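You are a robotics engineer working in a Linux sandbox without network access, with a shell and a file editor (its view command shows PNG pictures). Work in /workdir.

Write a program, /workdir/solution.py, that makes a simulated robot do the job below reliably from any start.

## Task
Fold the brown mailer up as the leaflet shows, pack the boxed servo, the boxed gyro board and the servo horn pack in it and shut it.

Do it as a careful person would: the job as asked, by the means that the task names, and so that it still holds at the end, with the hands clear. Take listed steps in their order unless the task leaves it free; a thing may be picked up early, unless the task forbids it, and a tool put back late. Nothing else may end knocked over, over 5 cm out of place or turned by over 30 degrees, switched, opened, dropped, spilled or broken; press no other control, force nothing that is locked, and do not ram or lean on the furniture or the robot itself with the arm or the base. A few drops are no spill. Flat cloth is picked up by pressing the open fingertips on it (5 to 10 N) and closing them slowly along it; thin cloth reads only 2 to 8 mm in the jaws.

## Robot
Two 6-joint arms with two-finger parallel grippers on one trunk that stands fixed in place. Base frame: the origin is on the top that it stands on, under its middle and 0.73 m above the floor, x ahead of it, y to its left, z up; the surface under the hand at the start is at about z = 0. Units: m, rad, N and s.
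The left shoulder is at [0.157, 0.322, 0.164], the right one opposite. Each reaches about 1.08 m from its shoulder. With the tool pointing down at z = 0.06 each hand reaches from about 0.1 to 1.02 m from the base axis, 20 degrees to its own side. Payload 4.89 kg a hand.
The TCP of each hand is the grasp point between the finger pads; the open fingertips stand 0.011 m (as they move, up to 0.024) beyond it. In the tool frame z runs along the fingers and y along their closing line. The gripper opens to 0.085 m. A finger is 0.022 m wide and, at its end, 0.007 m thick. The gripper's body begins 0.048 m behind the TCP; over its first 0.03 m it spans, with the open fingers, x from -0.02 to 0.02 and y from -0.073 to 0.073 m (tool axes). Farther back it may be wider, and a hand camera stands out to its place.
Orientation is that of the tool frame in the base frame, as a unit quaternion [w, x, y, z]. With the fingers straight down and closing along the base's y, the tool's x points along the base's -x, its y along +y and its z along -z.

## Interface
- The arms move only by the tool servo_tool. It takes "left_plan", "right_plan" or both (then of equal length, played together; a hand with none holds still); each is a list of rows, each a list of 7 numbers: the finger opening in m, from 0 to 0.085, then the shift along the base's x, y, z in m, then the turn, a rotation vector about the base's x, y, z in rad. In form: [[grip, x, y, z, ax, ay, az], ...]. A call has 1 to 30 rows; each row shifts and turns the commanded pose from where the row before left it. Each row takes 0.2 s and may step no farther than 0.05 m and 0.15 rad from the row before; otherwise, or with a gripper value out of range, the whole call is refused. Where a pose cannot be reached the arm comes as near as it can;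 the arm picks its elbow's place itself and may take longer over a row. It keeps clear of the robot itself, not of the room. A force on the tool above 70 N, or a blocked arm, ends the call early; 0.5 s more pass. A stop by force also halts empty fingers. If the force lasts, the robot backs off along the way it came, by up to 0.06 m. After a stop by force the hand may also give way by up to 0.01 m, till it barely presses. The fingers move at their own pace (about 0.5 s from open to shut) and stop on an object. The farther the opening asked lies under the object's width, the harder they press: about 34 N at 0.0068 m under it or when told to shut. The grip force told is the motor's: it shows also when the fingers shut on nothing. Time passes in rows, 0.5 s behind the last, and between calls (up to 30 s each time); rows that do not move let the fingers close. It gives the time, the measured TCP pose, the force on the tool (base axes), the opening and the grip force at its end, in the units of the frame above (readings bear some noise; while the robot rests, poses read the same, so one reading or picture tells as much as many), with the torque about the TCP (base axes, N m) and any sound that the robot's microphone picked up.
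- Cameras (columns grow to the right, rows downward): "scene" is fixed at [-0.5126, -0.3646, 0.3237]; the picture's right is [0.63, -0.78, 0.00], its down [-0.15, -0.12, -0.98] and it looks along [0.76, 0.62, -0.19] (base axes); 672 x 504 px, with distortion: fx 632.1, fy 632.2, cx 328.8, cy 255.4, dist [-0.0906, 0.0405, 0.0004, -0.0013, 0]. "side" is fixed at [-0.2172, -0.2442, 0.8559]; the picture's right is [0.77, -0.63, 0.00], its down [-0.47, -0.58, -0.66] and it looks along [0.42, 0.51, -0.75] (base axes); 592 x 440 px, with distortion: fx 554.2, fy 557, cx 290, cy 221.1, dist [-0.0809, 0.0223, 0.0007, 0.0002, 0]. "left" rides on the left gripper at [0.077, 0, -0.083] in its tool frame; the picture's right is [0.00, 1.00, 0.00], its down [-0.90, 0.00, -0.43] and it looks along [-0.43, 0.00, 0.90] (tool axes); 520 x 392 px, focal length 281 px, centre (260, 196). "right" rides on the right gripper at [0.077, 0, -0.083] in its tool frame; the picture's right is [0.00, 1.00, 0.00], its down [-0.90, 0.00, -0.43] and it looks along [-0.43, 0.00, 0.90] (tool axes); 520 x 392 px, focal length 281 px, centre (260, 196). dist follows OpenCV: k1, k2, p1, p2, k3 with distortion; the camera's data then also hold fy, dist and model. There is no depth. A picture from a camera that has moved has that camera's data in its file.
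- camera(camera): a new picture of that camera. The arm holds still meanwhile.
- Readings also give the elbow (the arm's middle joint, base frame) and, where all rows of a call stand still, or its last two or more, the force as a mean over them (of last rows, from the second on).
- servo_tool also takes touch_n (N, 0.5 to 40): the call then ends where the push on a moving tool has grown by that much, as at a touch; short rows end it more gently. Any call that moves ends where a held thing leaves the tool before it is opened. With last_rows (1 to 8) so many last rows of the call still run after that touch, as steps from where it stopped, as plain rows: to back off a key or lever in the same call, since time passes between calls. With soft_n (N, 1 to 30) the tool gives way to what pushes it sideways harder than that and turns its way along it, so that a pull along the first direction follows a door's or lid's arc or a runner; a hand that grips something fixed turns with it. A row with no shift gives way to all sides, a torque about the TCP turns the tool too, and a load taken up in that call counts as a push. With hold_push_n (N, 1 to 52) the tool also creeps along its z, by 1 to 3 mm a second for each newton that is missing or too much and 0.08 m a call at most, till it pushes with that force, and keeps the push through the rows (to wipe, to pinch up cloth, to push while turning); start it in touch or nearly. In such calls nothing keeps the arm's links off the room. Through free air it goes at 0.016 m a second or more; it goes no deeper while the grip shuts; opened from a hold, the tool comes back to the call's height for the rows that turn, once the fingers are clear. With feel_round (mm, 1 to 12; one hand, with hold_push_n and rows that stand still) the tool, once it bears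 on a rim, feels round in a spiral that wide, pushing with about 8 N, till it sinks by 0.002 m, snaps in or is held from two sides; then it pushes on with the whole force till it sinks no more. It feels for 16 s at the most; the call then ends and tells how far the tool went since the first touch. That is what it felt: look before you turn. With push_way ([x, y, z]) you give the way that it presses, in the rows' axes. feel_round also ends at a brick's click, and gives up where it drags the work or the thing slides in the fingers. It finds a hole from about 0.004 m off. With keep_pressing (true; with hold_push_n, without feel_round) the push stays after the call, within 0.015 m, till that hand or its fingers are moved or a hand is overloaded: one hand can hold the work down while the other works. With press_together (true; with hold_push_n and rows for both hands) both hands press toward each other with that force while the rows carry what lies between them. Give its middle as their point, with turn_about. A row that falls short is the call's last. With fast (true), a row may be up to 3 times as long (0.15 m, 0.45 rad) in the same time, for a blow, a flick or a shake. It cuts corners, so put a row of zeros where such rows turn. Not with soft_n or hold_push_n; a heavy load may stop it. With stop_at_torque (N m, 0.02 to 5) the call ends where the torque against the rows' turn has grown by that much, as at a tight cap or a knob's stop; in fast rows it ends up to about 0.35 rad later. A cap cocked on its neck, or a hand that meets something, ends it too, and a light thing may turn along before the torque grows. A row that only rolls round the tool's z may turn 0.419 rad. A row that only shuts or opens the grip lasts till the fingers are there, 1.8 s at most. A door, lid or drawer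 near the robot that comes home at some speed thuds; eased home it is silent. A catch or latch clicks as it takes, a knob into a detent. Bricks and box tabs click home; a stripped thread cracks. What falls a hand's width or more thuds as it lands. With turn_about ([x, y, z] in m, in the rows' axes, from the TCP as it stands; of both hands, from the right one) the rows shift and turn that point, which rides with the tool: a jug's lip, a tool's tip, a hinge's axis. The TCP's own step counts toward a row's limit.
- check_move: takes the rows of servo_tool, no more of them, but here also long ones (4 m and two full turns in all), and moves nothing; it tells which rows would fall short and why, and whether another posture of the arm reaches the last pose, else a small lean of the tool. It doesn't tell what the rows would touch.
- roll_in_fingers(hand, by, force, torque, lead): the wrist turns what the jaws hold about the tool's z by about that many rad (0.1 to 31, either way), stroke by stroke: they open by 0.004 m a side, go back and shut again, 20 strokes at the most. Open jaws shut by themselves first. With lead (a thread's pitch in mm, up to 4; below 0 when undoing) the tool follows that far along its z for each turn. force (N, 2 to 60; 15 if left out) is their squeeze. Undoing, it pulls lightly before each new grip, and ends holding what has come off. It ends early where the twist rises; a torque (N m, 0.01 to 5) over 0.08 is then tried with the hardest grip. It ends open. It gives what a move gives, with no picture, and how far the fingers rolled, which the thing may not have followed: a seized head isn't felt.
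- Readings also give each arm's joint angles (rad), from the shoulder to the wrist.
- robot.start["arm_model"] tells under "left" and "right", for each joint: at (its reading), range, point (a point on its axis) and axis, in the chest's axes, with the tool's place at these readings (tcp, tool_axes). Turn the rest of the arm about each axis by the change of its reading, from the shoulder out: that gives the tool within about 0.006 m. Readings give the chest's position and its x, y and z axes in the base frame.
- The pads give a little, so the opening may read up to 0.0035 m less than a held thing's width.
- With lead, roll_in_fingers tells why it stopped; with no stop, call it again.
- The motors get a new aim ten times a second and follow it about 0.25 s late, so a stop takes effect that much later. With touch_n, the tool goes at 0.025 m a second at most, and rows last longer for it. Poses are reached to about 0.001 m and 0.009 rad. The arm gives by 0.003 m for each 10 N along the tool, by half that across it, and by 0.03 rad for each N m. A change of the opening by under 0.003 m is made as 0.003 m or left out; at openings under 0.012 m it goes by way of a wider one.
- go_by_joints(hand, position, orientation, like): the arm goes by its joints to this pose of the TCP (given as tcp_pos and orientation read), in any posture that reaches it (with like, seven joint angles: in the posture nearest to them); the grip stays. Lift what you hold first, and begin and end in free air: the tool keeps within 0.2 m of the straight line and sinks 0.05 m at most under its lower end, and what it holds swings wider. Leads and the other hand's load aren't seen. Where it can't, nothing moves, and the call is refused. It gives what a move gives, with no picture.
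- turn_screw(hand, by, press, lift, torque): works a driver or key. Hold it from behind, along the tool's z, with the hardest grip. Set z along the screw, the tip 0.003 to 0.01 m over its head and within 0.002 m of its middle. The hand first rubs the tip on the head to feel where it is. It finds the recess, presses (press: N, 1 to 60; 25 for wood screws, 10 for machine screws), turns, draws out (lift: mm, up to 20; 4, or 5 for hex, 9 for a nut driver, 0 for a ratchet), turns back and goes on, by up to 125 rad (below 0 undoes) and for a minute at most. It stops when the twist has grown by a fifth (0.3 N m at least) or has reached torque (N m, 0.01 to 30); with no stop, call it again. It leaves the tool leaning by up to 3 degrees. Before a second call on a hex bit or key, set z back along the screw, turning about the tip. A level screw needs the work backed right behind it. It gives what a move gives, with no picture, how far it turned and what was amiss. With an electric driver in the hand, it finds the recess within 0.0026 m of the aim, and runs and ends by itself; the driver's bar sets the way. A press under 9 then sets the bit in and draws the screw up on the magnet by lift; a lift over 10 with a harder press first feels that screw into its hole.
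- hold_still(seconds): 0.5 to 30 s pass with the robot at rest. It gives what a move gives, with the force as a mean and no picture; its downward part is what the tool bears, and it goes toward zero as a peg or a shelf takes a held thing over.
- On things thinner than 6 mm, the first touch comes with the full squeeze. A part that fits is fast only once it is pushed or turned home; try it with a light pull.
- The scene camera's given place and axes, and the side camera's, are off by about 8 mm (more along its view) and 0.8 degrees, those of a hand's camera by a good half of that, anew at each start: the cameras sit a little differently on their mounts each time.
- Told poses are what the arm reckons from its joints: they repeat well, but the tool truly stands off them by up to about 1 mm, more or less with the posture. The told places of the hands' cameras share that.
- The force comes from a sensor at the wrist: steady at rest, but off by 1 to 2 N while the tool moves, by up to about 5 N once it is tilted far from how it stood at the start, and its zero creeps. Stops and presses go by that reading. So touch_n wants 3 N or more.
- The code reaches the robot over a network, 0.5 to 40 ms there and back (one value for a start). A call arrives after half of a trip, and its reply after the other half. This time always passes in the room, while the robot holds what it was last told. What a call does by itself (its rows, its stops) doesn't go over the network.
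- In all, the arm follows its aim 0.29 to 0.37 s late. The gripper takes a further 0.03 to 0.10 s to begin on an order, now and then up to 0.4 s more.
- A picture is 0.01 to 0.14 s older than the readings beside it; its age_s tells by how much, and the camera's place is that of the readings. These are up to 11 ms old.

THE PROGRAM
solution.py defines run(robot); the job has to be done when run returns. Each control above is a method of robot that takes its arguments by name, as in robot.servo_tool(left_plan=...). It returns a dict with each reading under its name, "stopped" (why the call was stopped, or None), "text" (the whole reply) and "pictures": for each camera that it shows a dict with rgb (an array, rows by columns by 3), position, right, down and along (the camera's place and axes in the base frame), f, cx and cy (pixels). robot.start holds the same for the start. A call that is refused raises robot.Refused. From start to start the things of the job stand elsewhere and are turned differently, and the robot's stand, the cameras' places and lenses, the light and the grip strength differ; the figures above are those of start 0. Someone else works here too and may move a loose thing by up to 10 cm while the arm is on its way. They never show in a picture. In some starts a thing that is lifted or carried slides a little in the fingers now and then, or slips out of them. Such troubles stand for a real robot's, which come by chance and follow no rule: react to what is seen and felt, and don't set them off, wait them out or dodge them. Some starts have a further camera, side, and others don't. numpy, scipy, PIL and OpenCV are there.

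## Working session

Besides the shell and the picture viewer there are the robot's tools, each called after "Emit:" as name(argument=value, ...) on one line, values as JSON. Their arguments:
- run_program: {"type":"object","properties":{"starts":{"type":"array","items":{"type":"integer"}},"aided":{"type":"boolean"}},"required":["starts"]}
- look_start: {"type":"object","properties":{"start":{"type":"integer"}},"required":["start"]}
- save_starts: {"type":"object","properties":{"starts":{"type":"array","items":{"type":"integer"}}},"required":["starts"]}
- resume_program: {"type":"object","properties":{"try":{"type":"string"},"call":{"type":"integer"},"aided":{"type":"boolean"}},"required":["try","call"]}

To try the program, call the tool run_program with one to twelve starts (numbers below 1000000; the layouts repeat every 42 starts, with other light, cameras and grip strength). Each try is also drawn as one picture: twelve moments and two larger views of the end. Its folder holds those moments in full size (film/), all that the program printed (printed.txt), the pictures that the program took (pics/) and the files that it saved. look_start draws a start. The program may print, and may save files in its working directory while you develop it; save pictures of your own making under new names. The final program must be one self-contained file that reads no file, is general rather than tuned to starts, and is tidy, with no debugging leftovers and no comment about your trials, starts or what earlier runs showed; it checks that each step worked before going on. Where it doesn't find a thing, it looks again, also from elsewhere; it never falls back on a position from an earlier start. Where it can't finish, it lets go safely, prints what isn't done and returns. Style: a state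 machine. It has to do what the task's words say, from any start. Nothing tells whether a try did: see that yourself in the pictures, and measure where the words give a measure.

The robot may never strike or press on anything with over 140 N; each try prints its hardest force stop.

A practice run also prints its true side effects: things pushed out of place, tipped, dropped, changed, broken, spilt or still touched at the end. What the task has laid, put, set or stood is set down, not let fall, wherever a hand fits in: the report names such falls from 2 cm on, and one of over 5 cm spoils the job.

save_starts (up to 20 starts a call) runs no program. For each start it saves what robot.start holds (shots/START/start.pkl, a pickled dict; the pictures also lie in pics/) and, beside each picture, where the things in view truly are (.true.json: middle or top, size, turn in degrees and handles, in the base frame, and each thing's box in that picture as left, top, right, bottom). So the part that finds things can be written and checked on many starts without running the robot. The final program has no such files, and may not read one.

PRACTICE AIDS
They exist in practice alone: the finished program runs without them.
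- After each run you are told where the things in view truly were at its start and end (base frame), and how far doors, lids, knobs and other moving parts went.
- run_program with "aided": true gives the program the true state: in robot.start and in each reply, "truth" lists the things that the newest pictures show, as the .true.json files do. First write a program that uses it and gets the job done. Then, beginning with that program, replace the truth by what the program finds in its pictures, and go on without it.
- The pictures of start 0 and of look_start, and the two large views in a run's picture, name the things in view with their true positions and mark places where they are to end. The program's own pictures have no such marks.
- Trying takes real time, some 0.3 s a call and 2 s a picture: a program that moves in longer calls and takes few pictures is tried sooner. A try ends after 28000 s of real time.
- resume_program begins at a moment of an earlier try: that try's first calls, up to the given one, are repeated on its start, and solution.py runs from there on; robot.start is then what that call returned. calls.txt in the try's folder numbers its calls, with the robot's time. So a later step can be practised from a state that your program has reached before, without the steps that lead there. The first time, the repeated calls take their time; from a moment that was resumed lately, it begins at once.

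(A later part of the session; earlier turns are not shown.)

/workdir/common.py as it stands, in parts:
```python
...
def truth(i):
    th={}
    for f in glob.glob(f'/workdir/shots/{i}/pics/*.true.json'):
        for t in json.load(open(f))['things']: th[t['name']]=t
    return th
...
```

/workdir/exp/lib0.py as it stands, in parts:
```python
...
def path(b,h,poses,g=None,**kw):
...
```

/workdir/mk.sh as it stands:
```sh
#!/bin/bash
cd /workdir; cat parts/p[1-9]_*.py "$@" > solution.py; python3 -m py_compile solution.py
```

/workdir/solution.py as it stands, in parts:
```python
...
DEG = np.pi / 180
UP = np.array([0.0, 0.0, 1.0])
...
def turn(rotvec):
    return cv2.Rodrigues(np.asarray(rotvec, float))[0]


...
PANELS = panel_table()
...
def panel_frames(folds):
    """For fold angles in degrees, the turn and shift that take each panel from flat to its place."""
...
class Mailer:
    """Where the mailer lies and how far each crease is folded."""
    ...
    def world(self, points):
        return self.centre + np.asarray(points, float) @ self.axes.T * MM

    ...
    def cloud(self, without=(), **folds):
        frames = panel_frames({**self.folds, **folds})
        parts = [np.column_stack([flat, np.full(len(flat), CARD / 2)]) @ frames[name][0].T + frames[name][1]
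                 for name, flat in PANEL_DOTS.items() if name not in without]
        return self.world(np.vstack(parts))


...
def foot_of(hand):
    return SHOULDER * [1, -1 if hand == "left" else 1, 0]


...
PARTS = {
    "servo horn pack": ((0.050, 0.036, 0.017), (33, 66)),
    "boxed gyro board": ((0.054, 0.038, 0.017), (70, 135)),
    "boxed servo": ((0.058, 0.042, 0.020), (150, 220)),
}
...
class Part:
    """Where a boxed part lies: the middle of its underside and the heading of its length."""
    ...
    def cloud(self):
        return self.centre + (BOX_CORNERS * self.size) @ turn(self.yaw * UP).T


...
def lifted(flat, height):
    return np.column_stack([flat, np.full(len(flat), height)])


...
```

```bash
cd /workdir && cat exp/dev.py exp/h1.py exp/ld.py exp/r3.py exp/fm.py exp/g2.py common.py
```

```text
# ---- development helpers
np.set_printoptions(suppress=True, legacy='1.25')
def truth_of(res):
    t = res['truth']; t = t['things'] if isinstance(t, dict) else t
    return {x['name'].replace('brown mailer ', ''): x for x in t}
def short(n): return n.replace('front wall','front').replace('back wall','back').replace('tuck flap','flap').replace('outer wall','outer').replace('inner wall','inner').replace('wall top','top').replace('lid wing','wing')
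def abbr(n): return ''.join(w[0] for w in n.split()).upper() if ' ' in n else n
def notes(r): return [l[:170] for l in r['text'].split('\n') if l and not l.startswith(('t:', 'left_', 'right_', 'chest', 'left joints', 'right joints','stops so far'))]
class Dev:
    def __init__(s, robot, folds={}):
        s.robot = robot; s.arms = Arms(robot); s.m = Mailer((0, 0), 0, folds); s.items = {}; s.holder = None
        for h in HANDS: s.arms.grip[h] = 0.0 if s.arms.opening(h) < 0.012 else round(s.arms.opening(h), 3)
    def see(s, tag='', cams=('side',), update=True, only=None, save=None):
        t = {}
        for c in cams:
            r = s.robot.camera(camera=c); t.update(truth_of(r))
            if save: cv2.imwrite(f'{save}_{c}.png', r['pictures'][c]['rgb'][:, :, ::-1])
        f = {short(k): v['now'] for k, v in t.items() if 'now' in v and short(k) in PANELS}
        pose = None
        for k in ('front wall', 'back wall'):
            if k in t and 'brown mailer' not in t:
                a = np.array(t[k]['axis']); yaw = np.arctan2(a[1], a[0]) + (np.pi if k == 'front wall' else 0)
                pose = (np.array(t[k]['pivot']) + turn(yaw * UP)[:, 1] * (0.0565 if k == 'front wall' else -0.0565), yaw)
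        if 'brown mailer' in t: pose = (t['brown mailer']['centre'], t['brown mailer']['yaw'] * DEG)
        for k, v in t.items():
            if k.startswith(('boxed', 'servo')): s.items[k] = v
        if update:
            if pose: s.m = Mailer(*pose, {**s.m.folds, **f})
            else: s.m.folds.update(f)
        print('SEE', tag, None if pose is None else (np.round(pose[0], 3).tolist(), round(pose[1] / DEG, 1)), t.get('brown mailer', {}).get('tilt'),
              ' '.join(f'{abbr(k)}={v}' for k, v in sorted(f.items()) if abs(v) > 1.9 and (only is None or any(o in k for o in only))))
        return t
    def rep(s, h, tag=''):
        a = s.arms
        print(' ', tag, h[0], 'tip', np.round(s.m.local(a.tip(h)), 1), 'F', np.round(a.force(h) @ s.m.axes, 1), 'Fo', np.round(a.force(other(h)) @ s.m.axes, 1), 'w', a.reading[h + '_opening'], a.reading[h + '_finger_force'], 't', a.reading['t'], notes(a.reading) or '')
    def things(s):
        P = [np.array([[9, 9, 9.]])]
        for v in s.items.values():
            g = np.array([[x, y, z] for x in (-.5, 0, .5) for y in (-.5, 0, .5) for z in (-.5, .5)]) * v['size']
            P.append(g @ turn(v['yaw'] * DEG * UP).T + v['centre'])
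        return np.vstack(P)
    def cloud(s): return np.vstack([s.m.cloud(), s.things()])
    def choose(s, strokes, holds, hands=HANDS, least=0.0):
        T = cKDTree(s.things()); top = (-1,)
        for hand in hands:
            for i, st in enumerate(strokes):
                r, b = stroke_room(hand, st, s.m, T, max(least, top[0]))
                if not b: continue
                for j, h in enumerate(holds or [None]):
                    rr = min(r, 0.02, hold_room(other(hand), h, s.m, T, b, max(least, top[0])) if h else 1)
                    if rr > top[0] + 0.001 and rr >= least: top = (rr, hand, st, h, i, j)
                    if top[0] >= min(r, 0.02) - 0.001: break
        if len(top) < 2: raise Trouble('no fit')
        print('fit', round(top[0] * 1000), top[1], top[4:]); return top[1:4]
    def part(s, h, st, name, step=0.02, shift=0, sl=slice(None), **kw):
        keys = st.parts[name][sl]; poses = [s.m.place(p) for p, _, _ in keys]
        poses = [(p + shift, R) for p, R in poses]; ops = [o for _, o, _ in keys]
        for _ in range(8):
            ok = s.arms.follow(h, poses, step, ops, **kw)
            if ok or 'left the tool' not in s.arms.reading['stopped']: break
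            k = int(np.argmin([s.arms.miss(h, p) + abs(s.arms.opening(h) - o) for p, o in zip(poses, ops)])); k = min(k + 1, len(poses) - 1)
            poses, ops = poses[k:], ops[k:]
        if not ok: s.rep(h, 'STOP in ' + name)
        return ok
    def come(s, h, st):
        pose, w, _ = st.parts['come'][0]; a = s.arms
        a.set_grip(h, w, 3); a.travel(h, s.m.place(pose), s.cloud(), 0.02); s.part(h, st, 'come', 0.02)
    def aside(s, h, st=None):
        side = 1 if h == 'left' else -1
        s.arms.travel(h, (np.array([0.42, side * 0.45, 0.36]), tool_axes(np.pi)), s.cloud(), 0.02)
    def hold(s, h, st, force=30):
        a = s.arms; s.aside(other(h)); s.come(h, st); s.holder = (h, st)
        if st.notes['kind'] == 'pinch': a.set_grip(h, 0.0, 3)
        else:
            a.shift(h, -0.02 * UP, 0.004, touch_n=5)
            a.stand(h, 6, hold_push_n=force, keep_pressing=True, push_way=[0, 0, -1])
        s.rep(h, 'hold')
    def release(s):
        h, st = s.holder; s.arms.set_grip(h, st.parts['come'][0][1], 3); s.part(h, st, 'come', 0.03, sl=slice(None, None, -1)); s.holder = None
    def raising(s, h, st, force, wait=6, marks=(), only=None):
        a = s.arms; n = s.m.axes @ st.notes['inward']
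        s.come(h, st); a.shift(h, -0.02 * UP, 0.002, touch_n=4)
        a.stand(h, 16, hold_push_n=force, push_way=list(map(float, n))); s.rep(h, 'pushed')
        felt = a.pose(h)[0] - s.m.place(st.parts['felt'][0][0])[0]; print('  felt', np.round(felt @ s.m.axes * 1000, 1))
        s.part(h, st, 'walk', 0.02, felt); s.rep(h, 'walked'); s.see('walked', (h,), False, only)
        s.folding(h, st, marks, only, wait)
    def folding(s, h, st, marks=(), only=None, wait=6, step=0.008):
        for i, j in zip((0, *marks), (*marks, None)):
            s.part(h, st, 'fold', step, sl=slice(i, j)); s.rep(h, f'fold {j}'); s.see('', (h, 'side'), False, only)
        if 'back' in st.parts:
            s.arms.wait(wait); s.part(h, st, 'back', 0.02); s.part(h, st, 'leave', 0.025); s.see('left', (h, 'side'))
    def carry(s, centre, yaw):
        a = s.arms; T = cKDTree(np.array([[9, 9, 9.]])); top = (-9,)
        for way in (wrap(yaw * DEG - s.m.yaw), wrap(yaw * DEG - s.m.yaw) - 2 * np.pi * np.sign(wrap(yaw * DEG - s.m.yaw))):
            path = [Mailer(between(s.m.centre[:2], centre, u), s.m.yaw + u * way, s.m.folds) for u in np.linspace(0, 1, 16)]
            for h in HANDS:
                for cam in (0, 180):
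                    st = pinching(s.m.folds, 0, 0, cam); qs = [solve_joints(h, k.place(st.parts['hold'][0][0])) for k in path]
                    if any(q is None for q in qs) or np.abs(np.diff(qs, axis=0)).max() > 1: continue
                    r = min(min(Body(h, q, 0.003).gaps().values()) for q in qs) - abs(way) * 0.01
                    if r > top[0]: top = (r, h, st, path)
        r, h, st, path = top; print('carry', h, round(r, 3))
        s.hold(h, st); a.follow(h, [k.place(st.parts['hold'][0][0]) for k in path], 0.012); s.m = path[-1]; s.release(); s.see('carried', (h, 'side'))
import pickle, time
def run(robot):
    a = Arms(robot); log = []
    def snap(h):
        r = robot.camera(camera=h)
        log.append(dict(hand=h, data=r['pictures'][h], joints={k: a.joints(k) for k in HANDS}, opening={k: a.opening(k) for k in HANDS}, pose=a.pose(h), truth=r.get('truth')))
    roof = np.array([(x, y, 0.27) for x in np.arange(-0.3, 0.7, 0.04) for y in np.arange(-0.9, 0.9, 0.04) if x > 0.42 or x < -0.2])
    for h in HANDS: a.shift(h, (0.42 - a.aim[h][0][2]) * UP, 0.045)
    rest = {h: (np.array([0.4, s * 0.5, 0.42]), tool_axes(np.pi)) for h, s in zip(HANDS, (1, -1))}
    for h in ('right', 'left'): a.travel(h, rest[h], roof)
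    for h, ys in (('right', (-0.62, -0.22)), ('left', (0.5, 0.12))):
        for y in ys:
            t0 = time.time()
            target = np.array([0.28, y, 0]); pts = target + np.array([(x, v, 0) for x in np.linspace(-0.3, 0.3, 7) for v in np.linspace(-0.3, 0.3, 7)])
            near = a.body(other(h)); space = Surroundings(h, a.opening(h), near, roof, 0.02); best = (-9,)
            for pose in view_poses(target, 0.56, [(0, 0), (8, 0), (8, 90), (8, 270), (8, 180)]):
                q = solve_joints(h, pose)
                if space.room(q) < 0.02: continue
                sc = in_view(camera_pose(pose), pts, np.vstack([Body(h, q, a.opening(h)).whole, near.whole, POLE])).mean() - 0.1 * joint_distance(q, a.joints(h))
                if sc > best[0]: best = (sc, pose)
            print(h, y, round(best[0], 2), np.round(best[1][0], 2), np.round(best[1][1][:, 0], 2), round(time.time() - t0, 2))
            a.travel(h, best[1], roof); snap(h); a.shift(h, np.array([-0.035, 0.035, 0]), 0.045); snap(h)
        a.travel(h, rest[h], roof)
    pickle.dump(log, open('log.pkl', 'wb'))
import pickle,sys,time,glob
sys.path.insert(0,'/workdir')
from solution import *
import solution as S
np.set_printoptions(suppress=True, legacy='1.25', precision=4)
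from common import truth as start_truth
def pic_of(e):
    shapes=np.vstack([Body(h,e['joints'][h],e['opening'][h]).whole for h in HANDS]+[POLE])
    p=Picture(e['hand'],e['data'],shapes); p.entry=e; return p
def load(run): return [pic_of(e) for e in pickle.load(open(f'/workdir/runs/{run}/log.pkl','rb'))]
def sheet(ims,cols,name='tmp',scale=1):
    ims=[cv2.resize(i,None,fx=scale,fy=scale,interpolation=cv2.INTER_AREA) if scale!=1 else i for i in ims]
    ims=[np.dstack([i]*3) if i.ndim==2 else i for i in ims]
    ims+= [ims[0]*0]*(-len(ims)%cols)
    cv2.imwrite(f'/workdir/v/{name}.jpg',np.vstack([np.hstack(ims[k:k+cols]) for k in range(0,len(ims),cols)])[:,:,::-1])
from ld import *
def leaflet_cloud(c,yaw):
    A=turn(yaw*DEG*UP); P=[[x,-0.0965+0.135*s,0.265*s] for x in np.linspace(-0.21,0.21,60) for s in np.linspace(0,1,40)]
    return np.array(P)@A.T+[c[0],c[1],0]
for r in sys.argv[1:]:
    ps=load(r); tr=start_truth(int(r.split('start')[1])%42); M=Mailer(tr['brown mailer']['centre'],tr['brown mailer']['yaw']*DEG)
    for h in HANDS:
        g=table_grey([p for p in ps if p.hand==h])
        for p in ps:
            if p.hand==h: p.balance(g)
    t=time.time()
    P=np.vstack([p.ground(p.pixels[::4,::4])[(p.card[::4,::4]>0.8)&(p.clear[::4,::4]>0)] for p in ps[::2]])
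    m=search_mailer(ps[::2],Mailer(np.median(P,0),0),0.16,range(0,360,6)); t1=time.time()-t
    e=lambda m:(M.local(m.centre)[:2].round(1),round(wrap(m.yaw-M.yaw)/DEG,1))
    m1,sh=fit_outline(ps,m); mounts={h:np.zeros(6) for h in HANDS}; m2,sh2=fit_outline(ps,m1,(4,2.5,2.5),mounts)
    print(r,round(t1,1),e(m),e(m1),round(sh,2),e(m2),round(sh2,2),{h:(v*1000).round(1) for h,v in mounts.items()},round(time.time()-t,1))
    print('  per picture',[(p.hand[0],*e(k),round(s,2)) for p in ps for k,s in [fit_outline([p],m2)] if s>0])
    print('  table',table_bounds(ps[::2],m2))
    for n in PARTS:
        o=[(round(f*1000,1),((q.centre-tr[n]['centre'])[:2]*1000).round(0).tolist(),round(wrap(2*(q.yaw-tr[n]['yaw']*DEG))/2/DEG)) for p in ps[::2] for f,q in find_parts(p,n)]
        print('  ',n[-5:],o)
    continue
    if 'mailer leaflet' in tr:
        L=leaflet_cloud(tr['mailer leaflet']['centre'],tr['mailer leaflet']['yaw']); print('  leaflet uncovered',np.percentile(cKDTree(O).query(L)[0],[50,90,100]))
        O=O[cKDTree(L[:,:2]).query(O[:,:2])[0]>0.04]
    print('  obst',len(O),np.unique((O[:,:2]*10).round()/10,axis=0).tolist(),round(time.time()-t,1))
# arms-only feasibility maps
import sys,time,pickle; sys.path[:0]=['/workdir','/workdir/exp']
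from solution import *
from multiprocessing import Pool
T=cKDTree(FAR_AWAY)
def allf(*names): return {s+' '+n:90 for s in SIDES for n in names}
def ops_for(what):
    if what=='front': f={}; return [(f,front_strokes(f),base_holds(f))]
    if what=='back': f={'front':88}; return [(f,back_strokes(f),side_holds(f))]
    f={'front':90,'back':85}
    if what.endswith('ears'):
        s=what.split('_')[0]; g={**f,s+' back ear':95}
        return [(f,back_ear_strokes(f,s),front_holds(f,s)),(g,front_ear_strokes(g,s),front_holds(g,s))]
    f.update(allf('back ear','front ear'))
    if what.endswith('side'):
        s=what.split('_')[0]; g={**f,s+' outer':40}
        return [(g,roll_strokes(g,s),front_holds(g,s)),(f,lift_strokes(f,s),front_holds(f,s)),(g,upright_strokes(g,s),front_holds(g,s))]
    f.update(allf('outer','top','inner'),back=90)
    if what.startswith('pack'): return [(f,packing_strokes(f,0.038,26,50),[]),(f,packing_strokes(f,0.038,-26,-50),[])]
    if what.endswith('wing'): s=what.split('_')[0]; return [(f,wing_strokes(f,s),front_holds(f,s))]
    f.update(allf('wing')); H=top_holds(f,'left')+top_holds(f,'right')
    if what=='lid': return [(f,flap_strokes(f),H),(f,lid_strokes(f),H)]
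def stands_ok(m):
    up=upstanding(m.cloud())
    return gap(np.column_stack([up,np.zeros(len(up))]),POLE)>0.015 and all(np.linalg.norm(up[:,:2]-foot_of(h)[:2],axis=1).min()>0.1 for h in HANDS)
def one(a):
    x,y,yaw=a; out=[]
    for f,st,ho in OPS:
        m=Mailer((x,y),yaw*DEG,f)
        b=best_fit(m,st,ho,T,0.003,HH) if stands_ok(m) else None
        if b is None: return a,None
        out.append((b.room,b.hand,st.index(b.stroke),ho.index(b.hold)))
    return a,out
if __name__=='__main__':
  for what in sys.argv[1:]:
    OPS=ops_for(what); HH=(what[5:],) if what.startswith('pack') else HANDS
    xs=np.arange(0.1,0.51,0.05).round(2); ys=np.arange(-0.5,0.31,0.1).round(2); yaws=range(0,360,20); t=time.time()
    R=dict(Pool(2).map(one,[(x,y,yaw) for x in xs for y in ys for yaw in yaws],chunksize=8))
    pickle.dump(R,open(f'/tmp/fm_{what}.pkl','wb')); print(what,time.time()-t)
    print('x\\y  '+' '.join(f'{y:<18.2f}' for y in ys[::-1]))
    for x in xs[::-1]:
        print(f'{x:.2f} '+'|'.join(''.join('.' if r is None else (r[0][1][0].upper() if min(q[0] for q in r)>0.011 else r[0][1][0]) for r in [R[x,y,yaw] for yaw in yaws]) for y in ys[::-1]),flush=True)
def run(robot):
    f0 = {s + ' ' + n: 90 for s in SIDES for n in ('back ear', 'front ear', 'outer', 'top', 'inner', 'wing')}; f0.update(front=90, back=90)
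    d = Dev(robot, f0); d.m = Mailer((0.3, 0), -90 * DEG, f0); d.see(cams=('left', 'right', 'side', 'scene')); a = d.arms
    O = ('lid', 'flap', 'back'); f = d.m.folds
    h, st, hold = d.choose(flap_strokes(f), top_holds(f, 'right'), HANDS, -0.005)
    def look(tag, save=None): d.rep(h, tag); d.see('', (h, 'side', 'scene'), False, O, save=save)
    d.hold(other(h), hold, 28); d.come(h, st); a.set_grip(h, 0.004, 3); d.folding(h, st, (7,), O, 3)
    f = d.m.folds; h, st, hold = d.choose(lid_strokes(f), [hold], [h], -0.008); d.come(h, st)
    marks = (2, 4, 6, 8, 10, 11)
    for i, j in zip((0, *marks), (*marks, None)):
        d.part(h, st, 'fold', 0.006, sl=slice(i, j)); look(f'{TUCK[(j or 0) - 1]}', f's{i}')
    d.part(h, st, 'back', 0.006); look('back', 'back')
    d.part(h, st, 'shut', 0.005); look('shut')
    for k in range(3):
        a.shift(h, -0.003 * UP, 0.002); look('more')
        if a.force(h)[2] > 6: break
    a.shift(h, 0.06 * UP); look('up', 'up'); a.wait(10); look('later'); d.release(); d.see('end', ('left', 'right', 'side', 'scene'), save='end')
import json,pickle,glob,numpy as np
def truth(i):
    th={}
    for f in glob.glob(f'/workdir/shots/{i}/pics/*.true.json'):
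        for t in json.load(open(f))['things']: th[t['name']]=t
    return th
def start(i): return pickle.load(open(f'/workdir/shots/{i}/start.pkl','rb'))
import cv2
def loadpic(path):
    p=json.load(open(path[:-4]+'.json')); p['rgb']=cv2.imread(path)[:,:,::-1].copy(); return p
def project(p,P):
    P=np.asarray(P,float); d=P-np.array(p['position'])
    z=d@np.array(p['along']); x=d@np.array(p['right'])/z; y=d@np.array(p['down'])/z
    if 'dist' in p:
        k1,k2,p1,p2,k3=p['dist']; r2=x*x+y*y; k=1+k1*r2+k2*r2*r2+k3*r2**3
        x,y=x*k+2*p1*x*y+p2*(r2+2*x*x), y*k+p1*(r2+2*y*y)+2*p2*x*y
    return np.stack([p['cx']+p['f']*x,p['cy']+p.get('fy',p['f'])*y],-1),z
def ortho(p,c,yaw,xr,yr,res,z=0.003):
    xs=np.arange(xr[0],xr[1],res); ys=np.arange(yr[1],yr[0],-res); X,Y=np.meshgrid(xs,ys)
    P=np.stack([c[0]+np.cos(yaw)*X-np.sin(yaw)*Y,c[1]+np.sin(yaw)*X+np.cos(yaw)*Y,X*0+z],-1)
    uv,d=project(p,P); uv[d<0.01]=-9
    return cv2.remap(p['rgb'],uv[...,0].astype(np.float32),uv[...,1].astype(np.float32),cv2.INTER_CUBIC)
HALF=[(0,-108.5),(7,-111.5),(10,-118.5),(90,-118.5),(90,-116.5),(117,-115),(140,-102),(140,-62),(137,-59),(137,-57.5),(156,-57.5),(156,-53.5),(222,-51),(222,51),(156,53.5),(156,57.5),(137,57.5),(137,59),(140,62),(140,102),(116,115),(90,117),(90,119.5),(84,120.5),(100,126),(113,136),(125,150),(135,166),(135,203),(82,222),(82,229),(77,229),(77,265),(75,274),(68,282),(57,285),(0,285)]
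OUT=np.array(HALF+[(-x,y) for x,y in HALF[::-1]])/1000
def rot2(a): return np.array([[np.cos(a),-np.sin(a)],[np.sin(a),np.cos(a)]])
```

```bash
cd /workdir && cat exp/f4.py exp/g1.py exp/c2.py exp/f3.py exp/leaf.py; ls runs | tail -50 | tr '\n' ' '; python3 -c "
from common import *
t=truth(0)
for k,v in t.items(): print(k,{a:b for a,b in v.items() if a not in('name','box')})
" | cut -c1-330
```

```text
def ear_poses(m, side, which, top, lean, t0, t1, cam, r=38, z=22):
    s = SIDES[side]; e = -1 if which == 'front' else 1; name = f'{side} {which} ear'; out = []
    for th in list(np.arange(0, top - 1, 8)) + [top]:
        to = t0 + (t1 - t0) * th / top
        to = 90 - s * (90 - e * to)
        R = m.tool(to + cam, lean, to)
        out.append((against(m, {name: th}, name, (s * (90 + r), e * (56.5 + z)), R), {name: th}))
    first = against(m, {name: 0}, name, (s * (90 + r), e * (56.5 + z)), out[0][0][1], off=10)
    return [(first, {name: 0})] + out, name

def rate(d, h, path, name, w=0.0, every=3):
    worst = (9, '')
    for pose, folds in path[::every] + path[-1:]:
        q = solve_joints(h, pose)
        if q is None: return (-1, 'ik')
        c = d.m.cloud(without=name, **folds); c = c[c[:, 2] > 0.008]
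        g = Surroundings(h, w, None, c, 0.002).gaps(q); k = min(g, key=g.get)
        worst = min(worst, (g[k], k))
    return worst

def ear(d, h, side, which, top=165):
    a = d.arms; g = other(h); m = d.m; s = SIDES[side]
    best = None
    for lean in ((0, 15, 25) if which == 'front' else (30, 35, 40)):
        for t0, t1 in (((0, 0), (30, 0), (30, -20)) if which == 'front' else ((10, -90), (10, -70), (0, -60))):
            for cam in (0, 90, 180, 270):
                path, name = ear_poses(m, side, which, top, lean, t0, t1, cam)
                r = rate(d, h, path, (name,))
                if best is None or r[0] > best[0][0]: best = (r, path, (lean, t0, t1, cam))
    print(name, best[0], best[2]); path = best[1]
    to = 180 if s > 0 else 0
    if abs(a.force(g)[2]) < 12:
        x, y, Rh = d.best_hold(g, [(-s * 148, 0), (-s * 125, -20)], [(p, 0) for p, _ in path[::5] + path[-1:]], (0, 15, 25), (to - 80, to - 40, to, to + 40, to + 80), (0, 90, 180, 270))
        d.hold(g, x, y, Rh, 25)
    poses = [p for p, _ in path]
    d.go(h, poses[0], 0.08, 0.0); d.rep(h, 'near')
    a.follow(h, poses[1:12], 0.006); d.rep(h, '80'); d.see('80', (h,), False)
    a.follow(h, poses[12:], 0.006); d.rep(h, 'top'); d.see('top', (h,), False)
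    a.wait(8)
    a.follow(h, poses[-2:9:-1], 0.012); d.out(h, 0.08)
    d.see(name, (h, 'side'))

def run(robot):
    d = Dev(robot); d.see(cams=('left', 'side')); a = d.arms; m = d.m
    h = 'left'; centre, yaw = (0.25, 0.0), -135 * DEG
    path = [Mailer(d.m.centre + s * (np.array([*centre, 0]) - d.m.centre), d.m.yaw + s * wrap(yaw - d.m.yaw)) for s in np.linspace(0, 1, 12)]
    poses = [tip_pose(k.world([0, -WALL_Y, 32]), k.tool(0), 0.003) for k in path]
    a.travel(h, (poses[0][0] + 0.09 * UP, poses[0][1]), m.cloud()); d.see('above', (h,), False)
    a.follow(h, poses[:1], 0.025); d.see('down', (h,), False)
    a.set_grip(h, 0.0, 3); d.see('pinch', (h, 'side'), False)
    a.follow(h, poses, 0.015); d.see('moved', (h, 'side'), False)
    a.set_grip(h, 0.04, 3); d.out(h); d.see('carried', (h, 'side'))
    d.out('left', 0.05); ear(d, 'left', 'left', 'front'); ear(d, 'left', 'left', 'back')
def run(robot):
    d = Dev(robot); d.see(cams=('left', 'right', 'side', 'scene')); a = d.arms
    h, st, hold = d.choose(front_strokes(d.m.folds), base_holds(d.m.folds))
    d.hold(other(h), hold); d.raising(h, st, 10, marks=(4,)); d.release()
    d.carry((0.2, -0.05), 220)
    h, st, hold = d.choose(back_strokes(d.m.folds), side_holds(d.m.folds))
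    d.hold(other(h), hold, 35); d.raising(h, st, 9, marks=(4, 16, 24)); d.release()
    d.carry((0.28, -0.05), 260)
from chk import *
f={'front':90,'back':90,'lid':0}
for s in ('left','right'):
    for n in ('back ear','front ear','outer','top','inner','wing'): f[s+' '+n]=90
show('flap',flap_strokes(f)[:1]); show('lid',lid_strokes(f)[:1])
T=cKDTree(np.array([[9,9,9.]]))
def fit(strokes,holds,m):
    out={}
    for hand in HANDS:
        for i,st in enumerate(strokes):
            r,b=stroke_room(hand,st,m,T,-0.0)
            if not b: continue
            rr=[hold_room(other(hand),h,m,T,b,0.0) for h in holds]
            if max(rr)>0: out[hand[0]+str(i)]=(round(r*1000),round(max(rr)*1000),int(np.argmax(rr)))
    return out
for c,y in (((0.28,0.09),280),((0.3,0),270),((0.28,-0.09),260)):
    m=Mailer(c,y*DEG,f); print(c,y)
    for s in SIDES: print(' flap',s,fit(flap_strokes(f),top_holds(f,s),m)); print(' lid',s,fit(lid_strokes(f),top_holds(f,s),m))
def back_crease(d, h, s):
    a = d.arms; g = other(h); m = d.m; R3 = m.tool(90, 50, 90); th0 = m.folds['back']
    d.out(g, 0.12)
    to = 0 if s > 0 else 180
    d.hold(g, s * 148, -20, m.tool(to + 20 * s, 35, to + 20 * s), 35)
    first = against(m, {'back': th0}, 'back', (s * 70, 98), R3, off=14)
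    a.set_grip(h, 0.0, 3)
    a.travel(h, (first[0] + m.axes @ [0, 0.04, 0.003], R3), d.m.cloud()); a.follow(h, [first], 0.015); d.rep(h, 'near')
    poses = [against(m, {'back': th}, 'back', (s * 70, 98), R3) for th in list(np.arange(th0, 141, 5)) + [143]]
    a.follow(h, poses[:7], 0.006); d.rep(h, '90'); d.see('90', ('side',), False)
    a.follow(h, poses[7:], 0.004); d.rep(h, '143'); d.see('143', ('side', 'scene'), False)
    a.wait(20); d.rep(h, 'held')
    a.follow(h, poses[-2:2:-1], 0.012); a.shift(h, m.axes @ [0, 0.06, 0.005]); d.out(g, 0.12)
    d.see('back done', ('side', g))

def run(robot):
    d = Dev(robot); d.see(cams=('left', 'side'))
    back_crease(d, 'right', 1)
    d.park('right')
    carry(d, 'left', (0.22, 0.0), np.pi / 2)
    d.see(cams=('side',))
from common import truth as _truth
def leaflet_cloud(c,yaw):
    A=turn(yaw*DEG*UP); P=[]
    for x in np.linspace(-0.21,0.21,15):
        for s in np.linspace(0,1,11): P.append([x,-0.0965+0.135*s,0.265*s])
    for x in (-0.21,0.21):
        for s in np.linspace(0,1,8): P.append([x,0.0965-0.058*s,0.265*s])
    return np.array(P)@A.T+[c[0],c[1],0]
LEAF=np.vstack([leaflet_cloud(t['mailer leaflet']['centre'],t['mailer leaflet']['yaw']) for t in map(_truth,range(42)) if 'mailer leaflet' in t])
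004_start0 005_start23 006_start23 007_start23 008_start23 009_start23 010_start23 011_start23 012_start23 013_start23 014_start23 015_start23 016_start0 017_start23 018_start23 019_start23 020_start23 021_start23 022_start23 023_start23 024_start23 025_start23 026_start23 027_start23 028_start23 029_start23 030_start23 031_start23 032_start23 033_start23 034_start23 035_start23 036_start23 037_start23 038_start23 039_start23 040_start23 041_start23 042_start23 043_start23 044_start19 044_start31 044_start32 044_start47 045_start19 045_start31 045_start32 045_start47 046_start25 brown mailer {'centre': [0.103, 0.221, 0.002], 'size': [0.186, 0.113, 0.003], 'yaw': -86.0, 'tilt': 0, 'foot_top_z': [0.0, 0.003]}
boxed servo {'centre': [0.214, 0.443, 0.01], 'size': [0.058, 0.042, 0.02], 'yaw': -48.0, 'tilt': 0, 'foot_top_z': [0.0, 0.02]}
brown mailer inside {'top': [0.107, 0.222, 0.003], 'size': [0.142, 0.086], 'yaw': -86.0}
boxed gyro board {'centre': [0.368, -0.091, 0.009], 'size': [0.054, 0.038, 0.017], 'yaw': -116.0, 'tilt': 0, 'foot_top_z': [0.0, 0.017]}
servo horn pack {'centre': [0.261, 0.004, 0.009], 'size': [0.05, 0.036, 0.017], 'yaw': 141.0, 'tilt': 0, 'foot_top_z': [0.0, 0.017]}
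mailer leaflet {'centre': [0.506, 0.22, 0.133], 'size': [0.42, 0.193, 0.265], 'yaw': -92.0, 'tilt': 0, 'foot_top_z': [0.0, 0.265]}
brown mailer right lid wing {'centre': [0.285, 0.129, 0.002], 'handles': [[0.298, 0.107, 0.002]], 'moves': 'turns', 'axis': [-1.0, -0.07, 0.0], 'pivot': [0.281, 0.152, 0.002], 'now': 0.0, 'shut_open': [90.0, 0.0]}
brown mailer tuck flap {'centre': [0.36, 0.24, 0.002], 'handles': [[0.38, 0.241, 0.002]], 'moves': 'turns', 'axis': [0.07, -1.0, 0.0], 'pivot': [0.332, 0.238, 0.002], 'now': -0.0, 'shut_open': [90.0, 0.0]}
brown mailer lid {'centre': [0.277, 0.234, 0.002], 'moves': 'turns', 'axis': [0.07, -1.0, 0.0], 'pivot': [0.222, 0.23, 0.002], 'now': -0.0, 'shut_open': [90.0, 0.0]}
brown mailer right back ear {'centre': [0.198, 0.113, 0.002], 'handles': [[0.195, 0.093, 0.002]], 'moves': 'turns', 'axis': [-1.0, -0.07, 0.0], 'pivot': [0.198, 0.138, 0.002], 'now': 0.0, 'shut_open': [90.0, 0.0]}
door lever {'centre': [0.772, 0.762, 0.291], 'handles': [[0.694, 0.792, 0.292]], 'moves': 'turns', 'axis': [-1.0, 0.0, 0.0], 'pivot': [0.752, 0.722, 0.29], 'now': -0.0, 'shut_open': [0.0, 40.0]}
brown mailer back wall {'centre': [0.191, 0.228, 0.002], 'moves': 'turns', 'axis': [0.07, -1.0, 0.0], 'pivot': [0.16, 0.225, 0.002], 'now': -0.0, 'shut_open': [90.0, 0.0]}
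light switch rocker {'centre': [0.733, 0.35, 0.463], 'handles': [[0.734, 0.35, 0.443]], 'moves': 'turns', 'axis': [0.0, -1.0, 0.0], 'pivot': [0.735, 0.35, 0.463], 'now': 7.0, 'shut_open': [-7.0, 7.0]}
brown mailer left lid wing {'centre': [0.27, 0.339, 0.002], 'handles': [[0.28, 0.362, 0.002]], 'moves': 'turns', 'axis': [1.0, 0.07, 0.0], 'pivot': [0.27, 0.315, 0.002], 'now': 0.0, 'shut_open': [90.0, 0.0]}
brown mailer right wall top {'centre': [0.115, 0.062, 0.002], 'moves': 'turns', 'axis': [-1.0, -0.07, 0.0], 'pivot': [0.114, 0.065, 0.002], 'now': 0.0, 'shut_open': [90.0, 0.0]}
brown mailer right inner wall {'centre': [0.117, 0.028, 0.002], 'handles': [[0.119, 0.004, 0.002]], 'moves': 'turns', 'axis': [-1.0, -0.07, 0.0], 'pivot': [0.115, 0.059, 0.002], 'now': 0.0, 'shut_open': [90.0, 0.0]}
```

View /workdir/start0/pics/000_side.png

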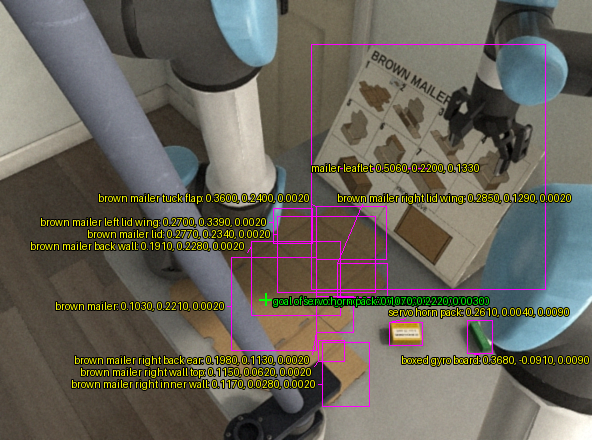

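```bash
cd /workdir && ./mk.sh && cat > exp/draw.py <<'E'
import sys; sys.path[:0]=['/workdir','/workdir/exp']
from solution import *
from common import truth
def leaflet_cloud(c,yaw):
    A=turn(yaw*DEG*UP); P=[]
    for x in np.linspace(-0.21,0.21,29):
        for s in np.linspace(0,1,19): P.append([x,-0.0965+0.135*s,0.265*s])
    for x in (-0.21,0.21):
        for s in np.linspace(0,1,15): P.append([x,0.0965-0.058*s,0.265*s])
    return np.array(P)@A.T+[c[0],c[1],0]
class Map:
    def __init__(s,k=230,title=''):
        s.k=k; s.im=np.full((int(0.95*k),int(1.6*k),3),255,np.uint8); cv2.putText(s.im,title,(3,12),0,0.4,(0,0,0))
        for p,r in ((foot_of('left'),0.075),(foot_of('right'),0.075),(np.zeros(3),0.056)): cv2.circle(s.im,tuple(s.px(p)),int(r*k),(120,120,120),1)
    def px(s,p): p=np.asarray(p); return np.int32(np.stack([(0.7-p[...,1])*s.k,(0.72-p[...,0])*s.k],-1))
    def mailer(s,m,col=(40,90,170)):
        for n,(A,b) in panel_frames(m.folds).items():
            cv2.polylines(s.im,[s.px(m.world(lifted(PANELS[n][3],0.)@A.T+b))],True,col,1)
    def dots(s,P,col=(0,0,0)):
        for p in s.px(P): cv2.circle(s.im,tuple(p),0,col,-1)
    def part(s,p,col=(0,160,0)): cv2.fillConvexPoly(s.im,cv2.convexHull(s.px(p.cloud())),col)
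    def rect(s,lo,hi): cv2.rectangle(s.im,tuple(s.px(lo)),tuple(s.px(hi)),(200,200,0),1)
def save(maps,cols,name):
    ims=[m.im for m in maps]; ims+=[ims[0]*0]*(-len(ims)%cols)
    for i in ims: i[-1]=0; i[:,-1]=0
    cv2.imwrite(f'/workdir/v/{name}.png',np.vstack([np.hstack(ims[k:k+cols]) for k in range(0,len(ims),cols)]))
if __name__=='__main__':
    maps=[]
    for i in range(42):
        t=truth(i); M=Map(170,str(i)); maps.append(M)
        M.mailer(Mailer(t['brown mailer']['centre'],t['brown mailer']['yaw']*DEG))
        for n,c in zip(PARTS,((0,200,220),(0,160,0),(220,80,0))):
            if n in t: M.part(Part(n,[*t[n]['centre'][:2],0],t[n]['yaw']*DEG),c)
        if 'mailer leaflet' in t: M.dots(leaflet_cloud(t['mailer leaflet']['centre'],t['mailer leaflet']['yaw']))
    save(maps,6,'layouts')
E
python3 exp/draw.py
```

```text
(no output)
```

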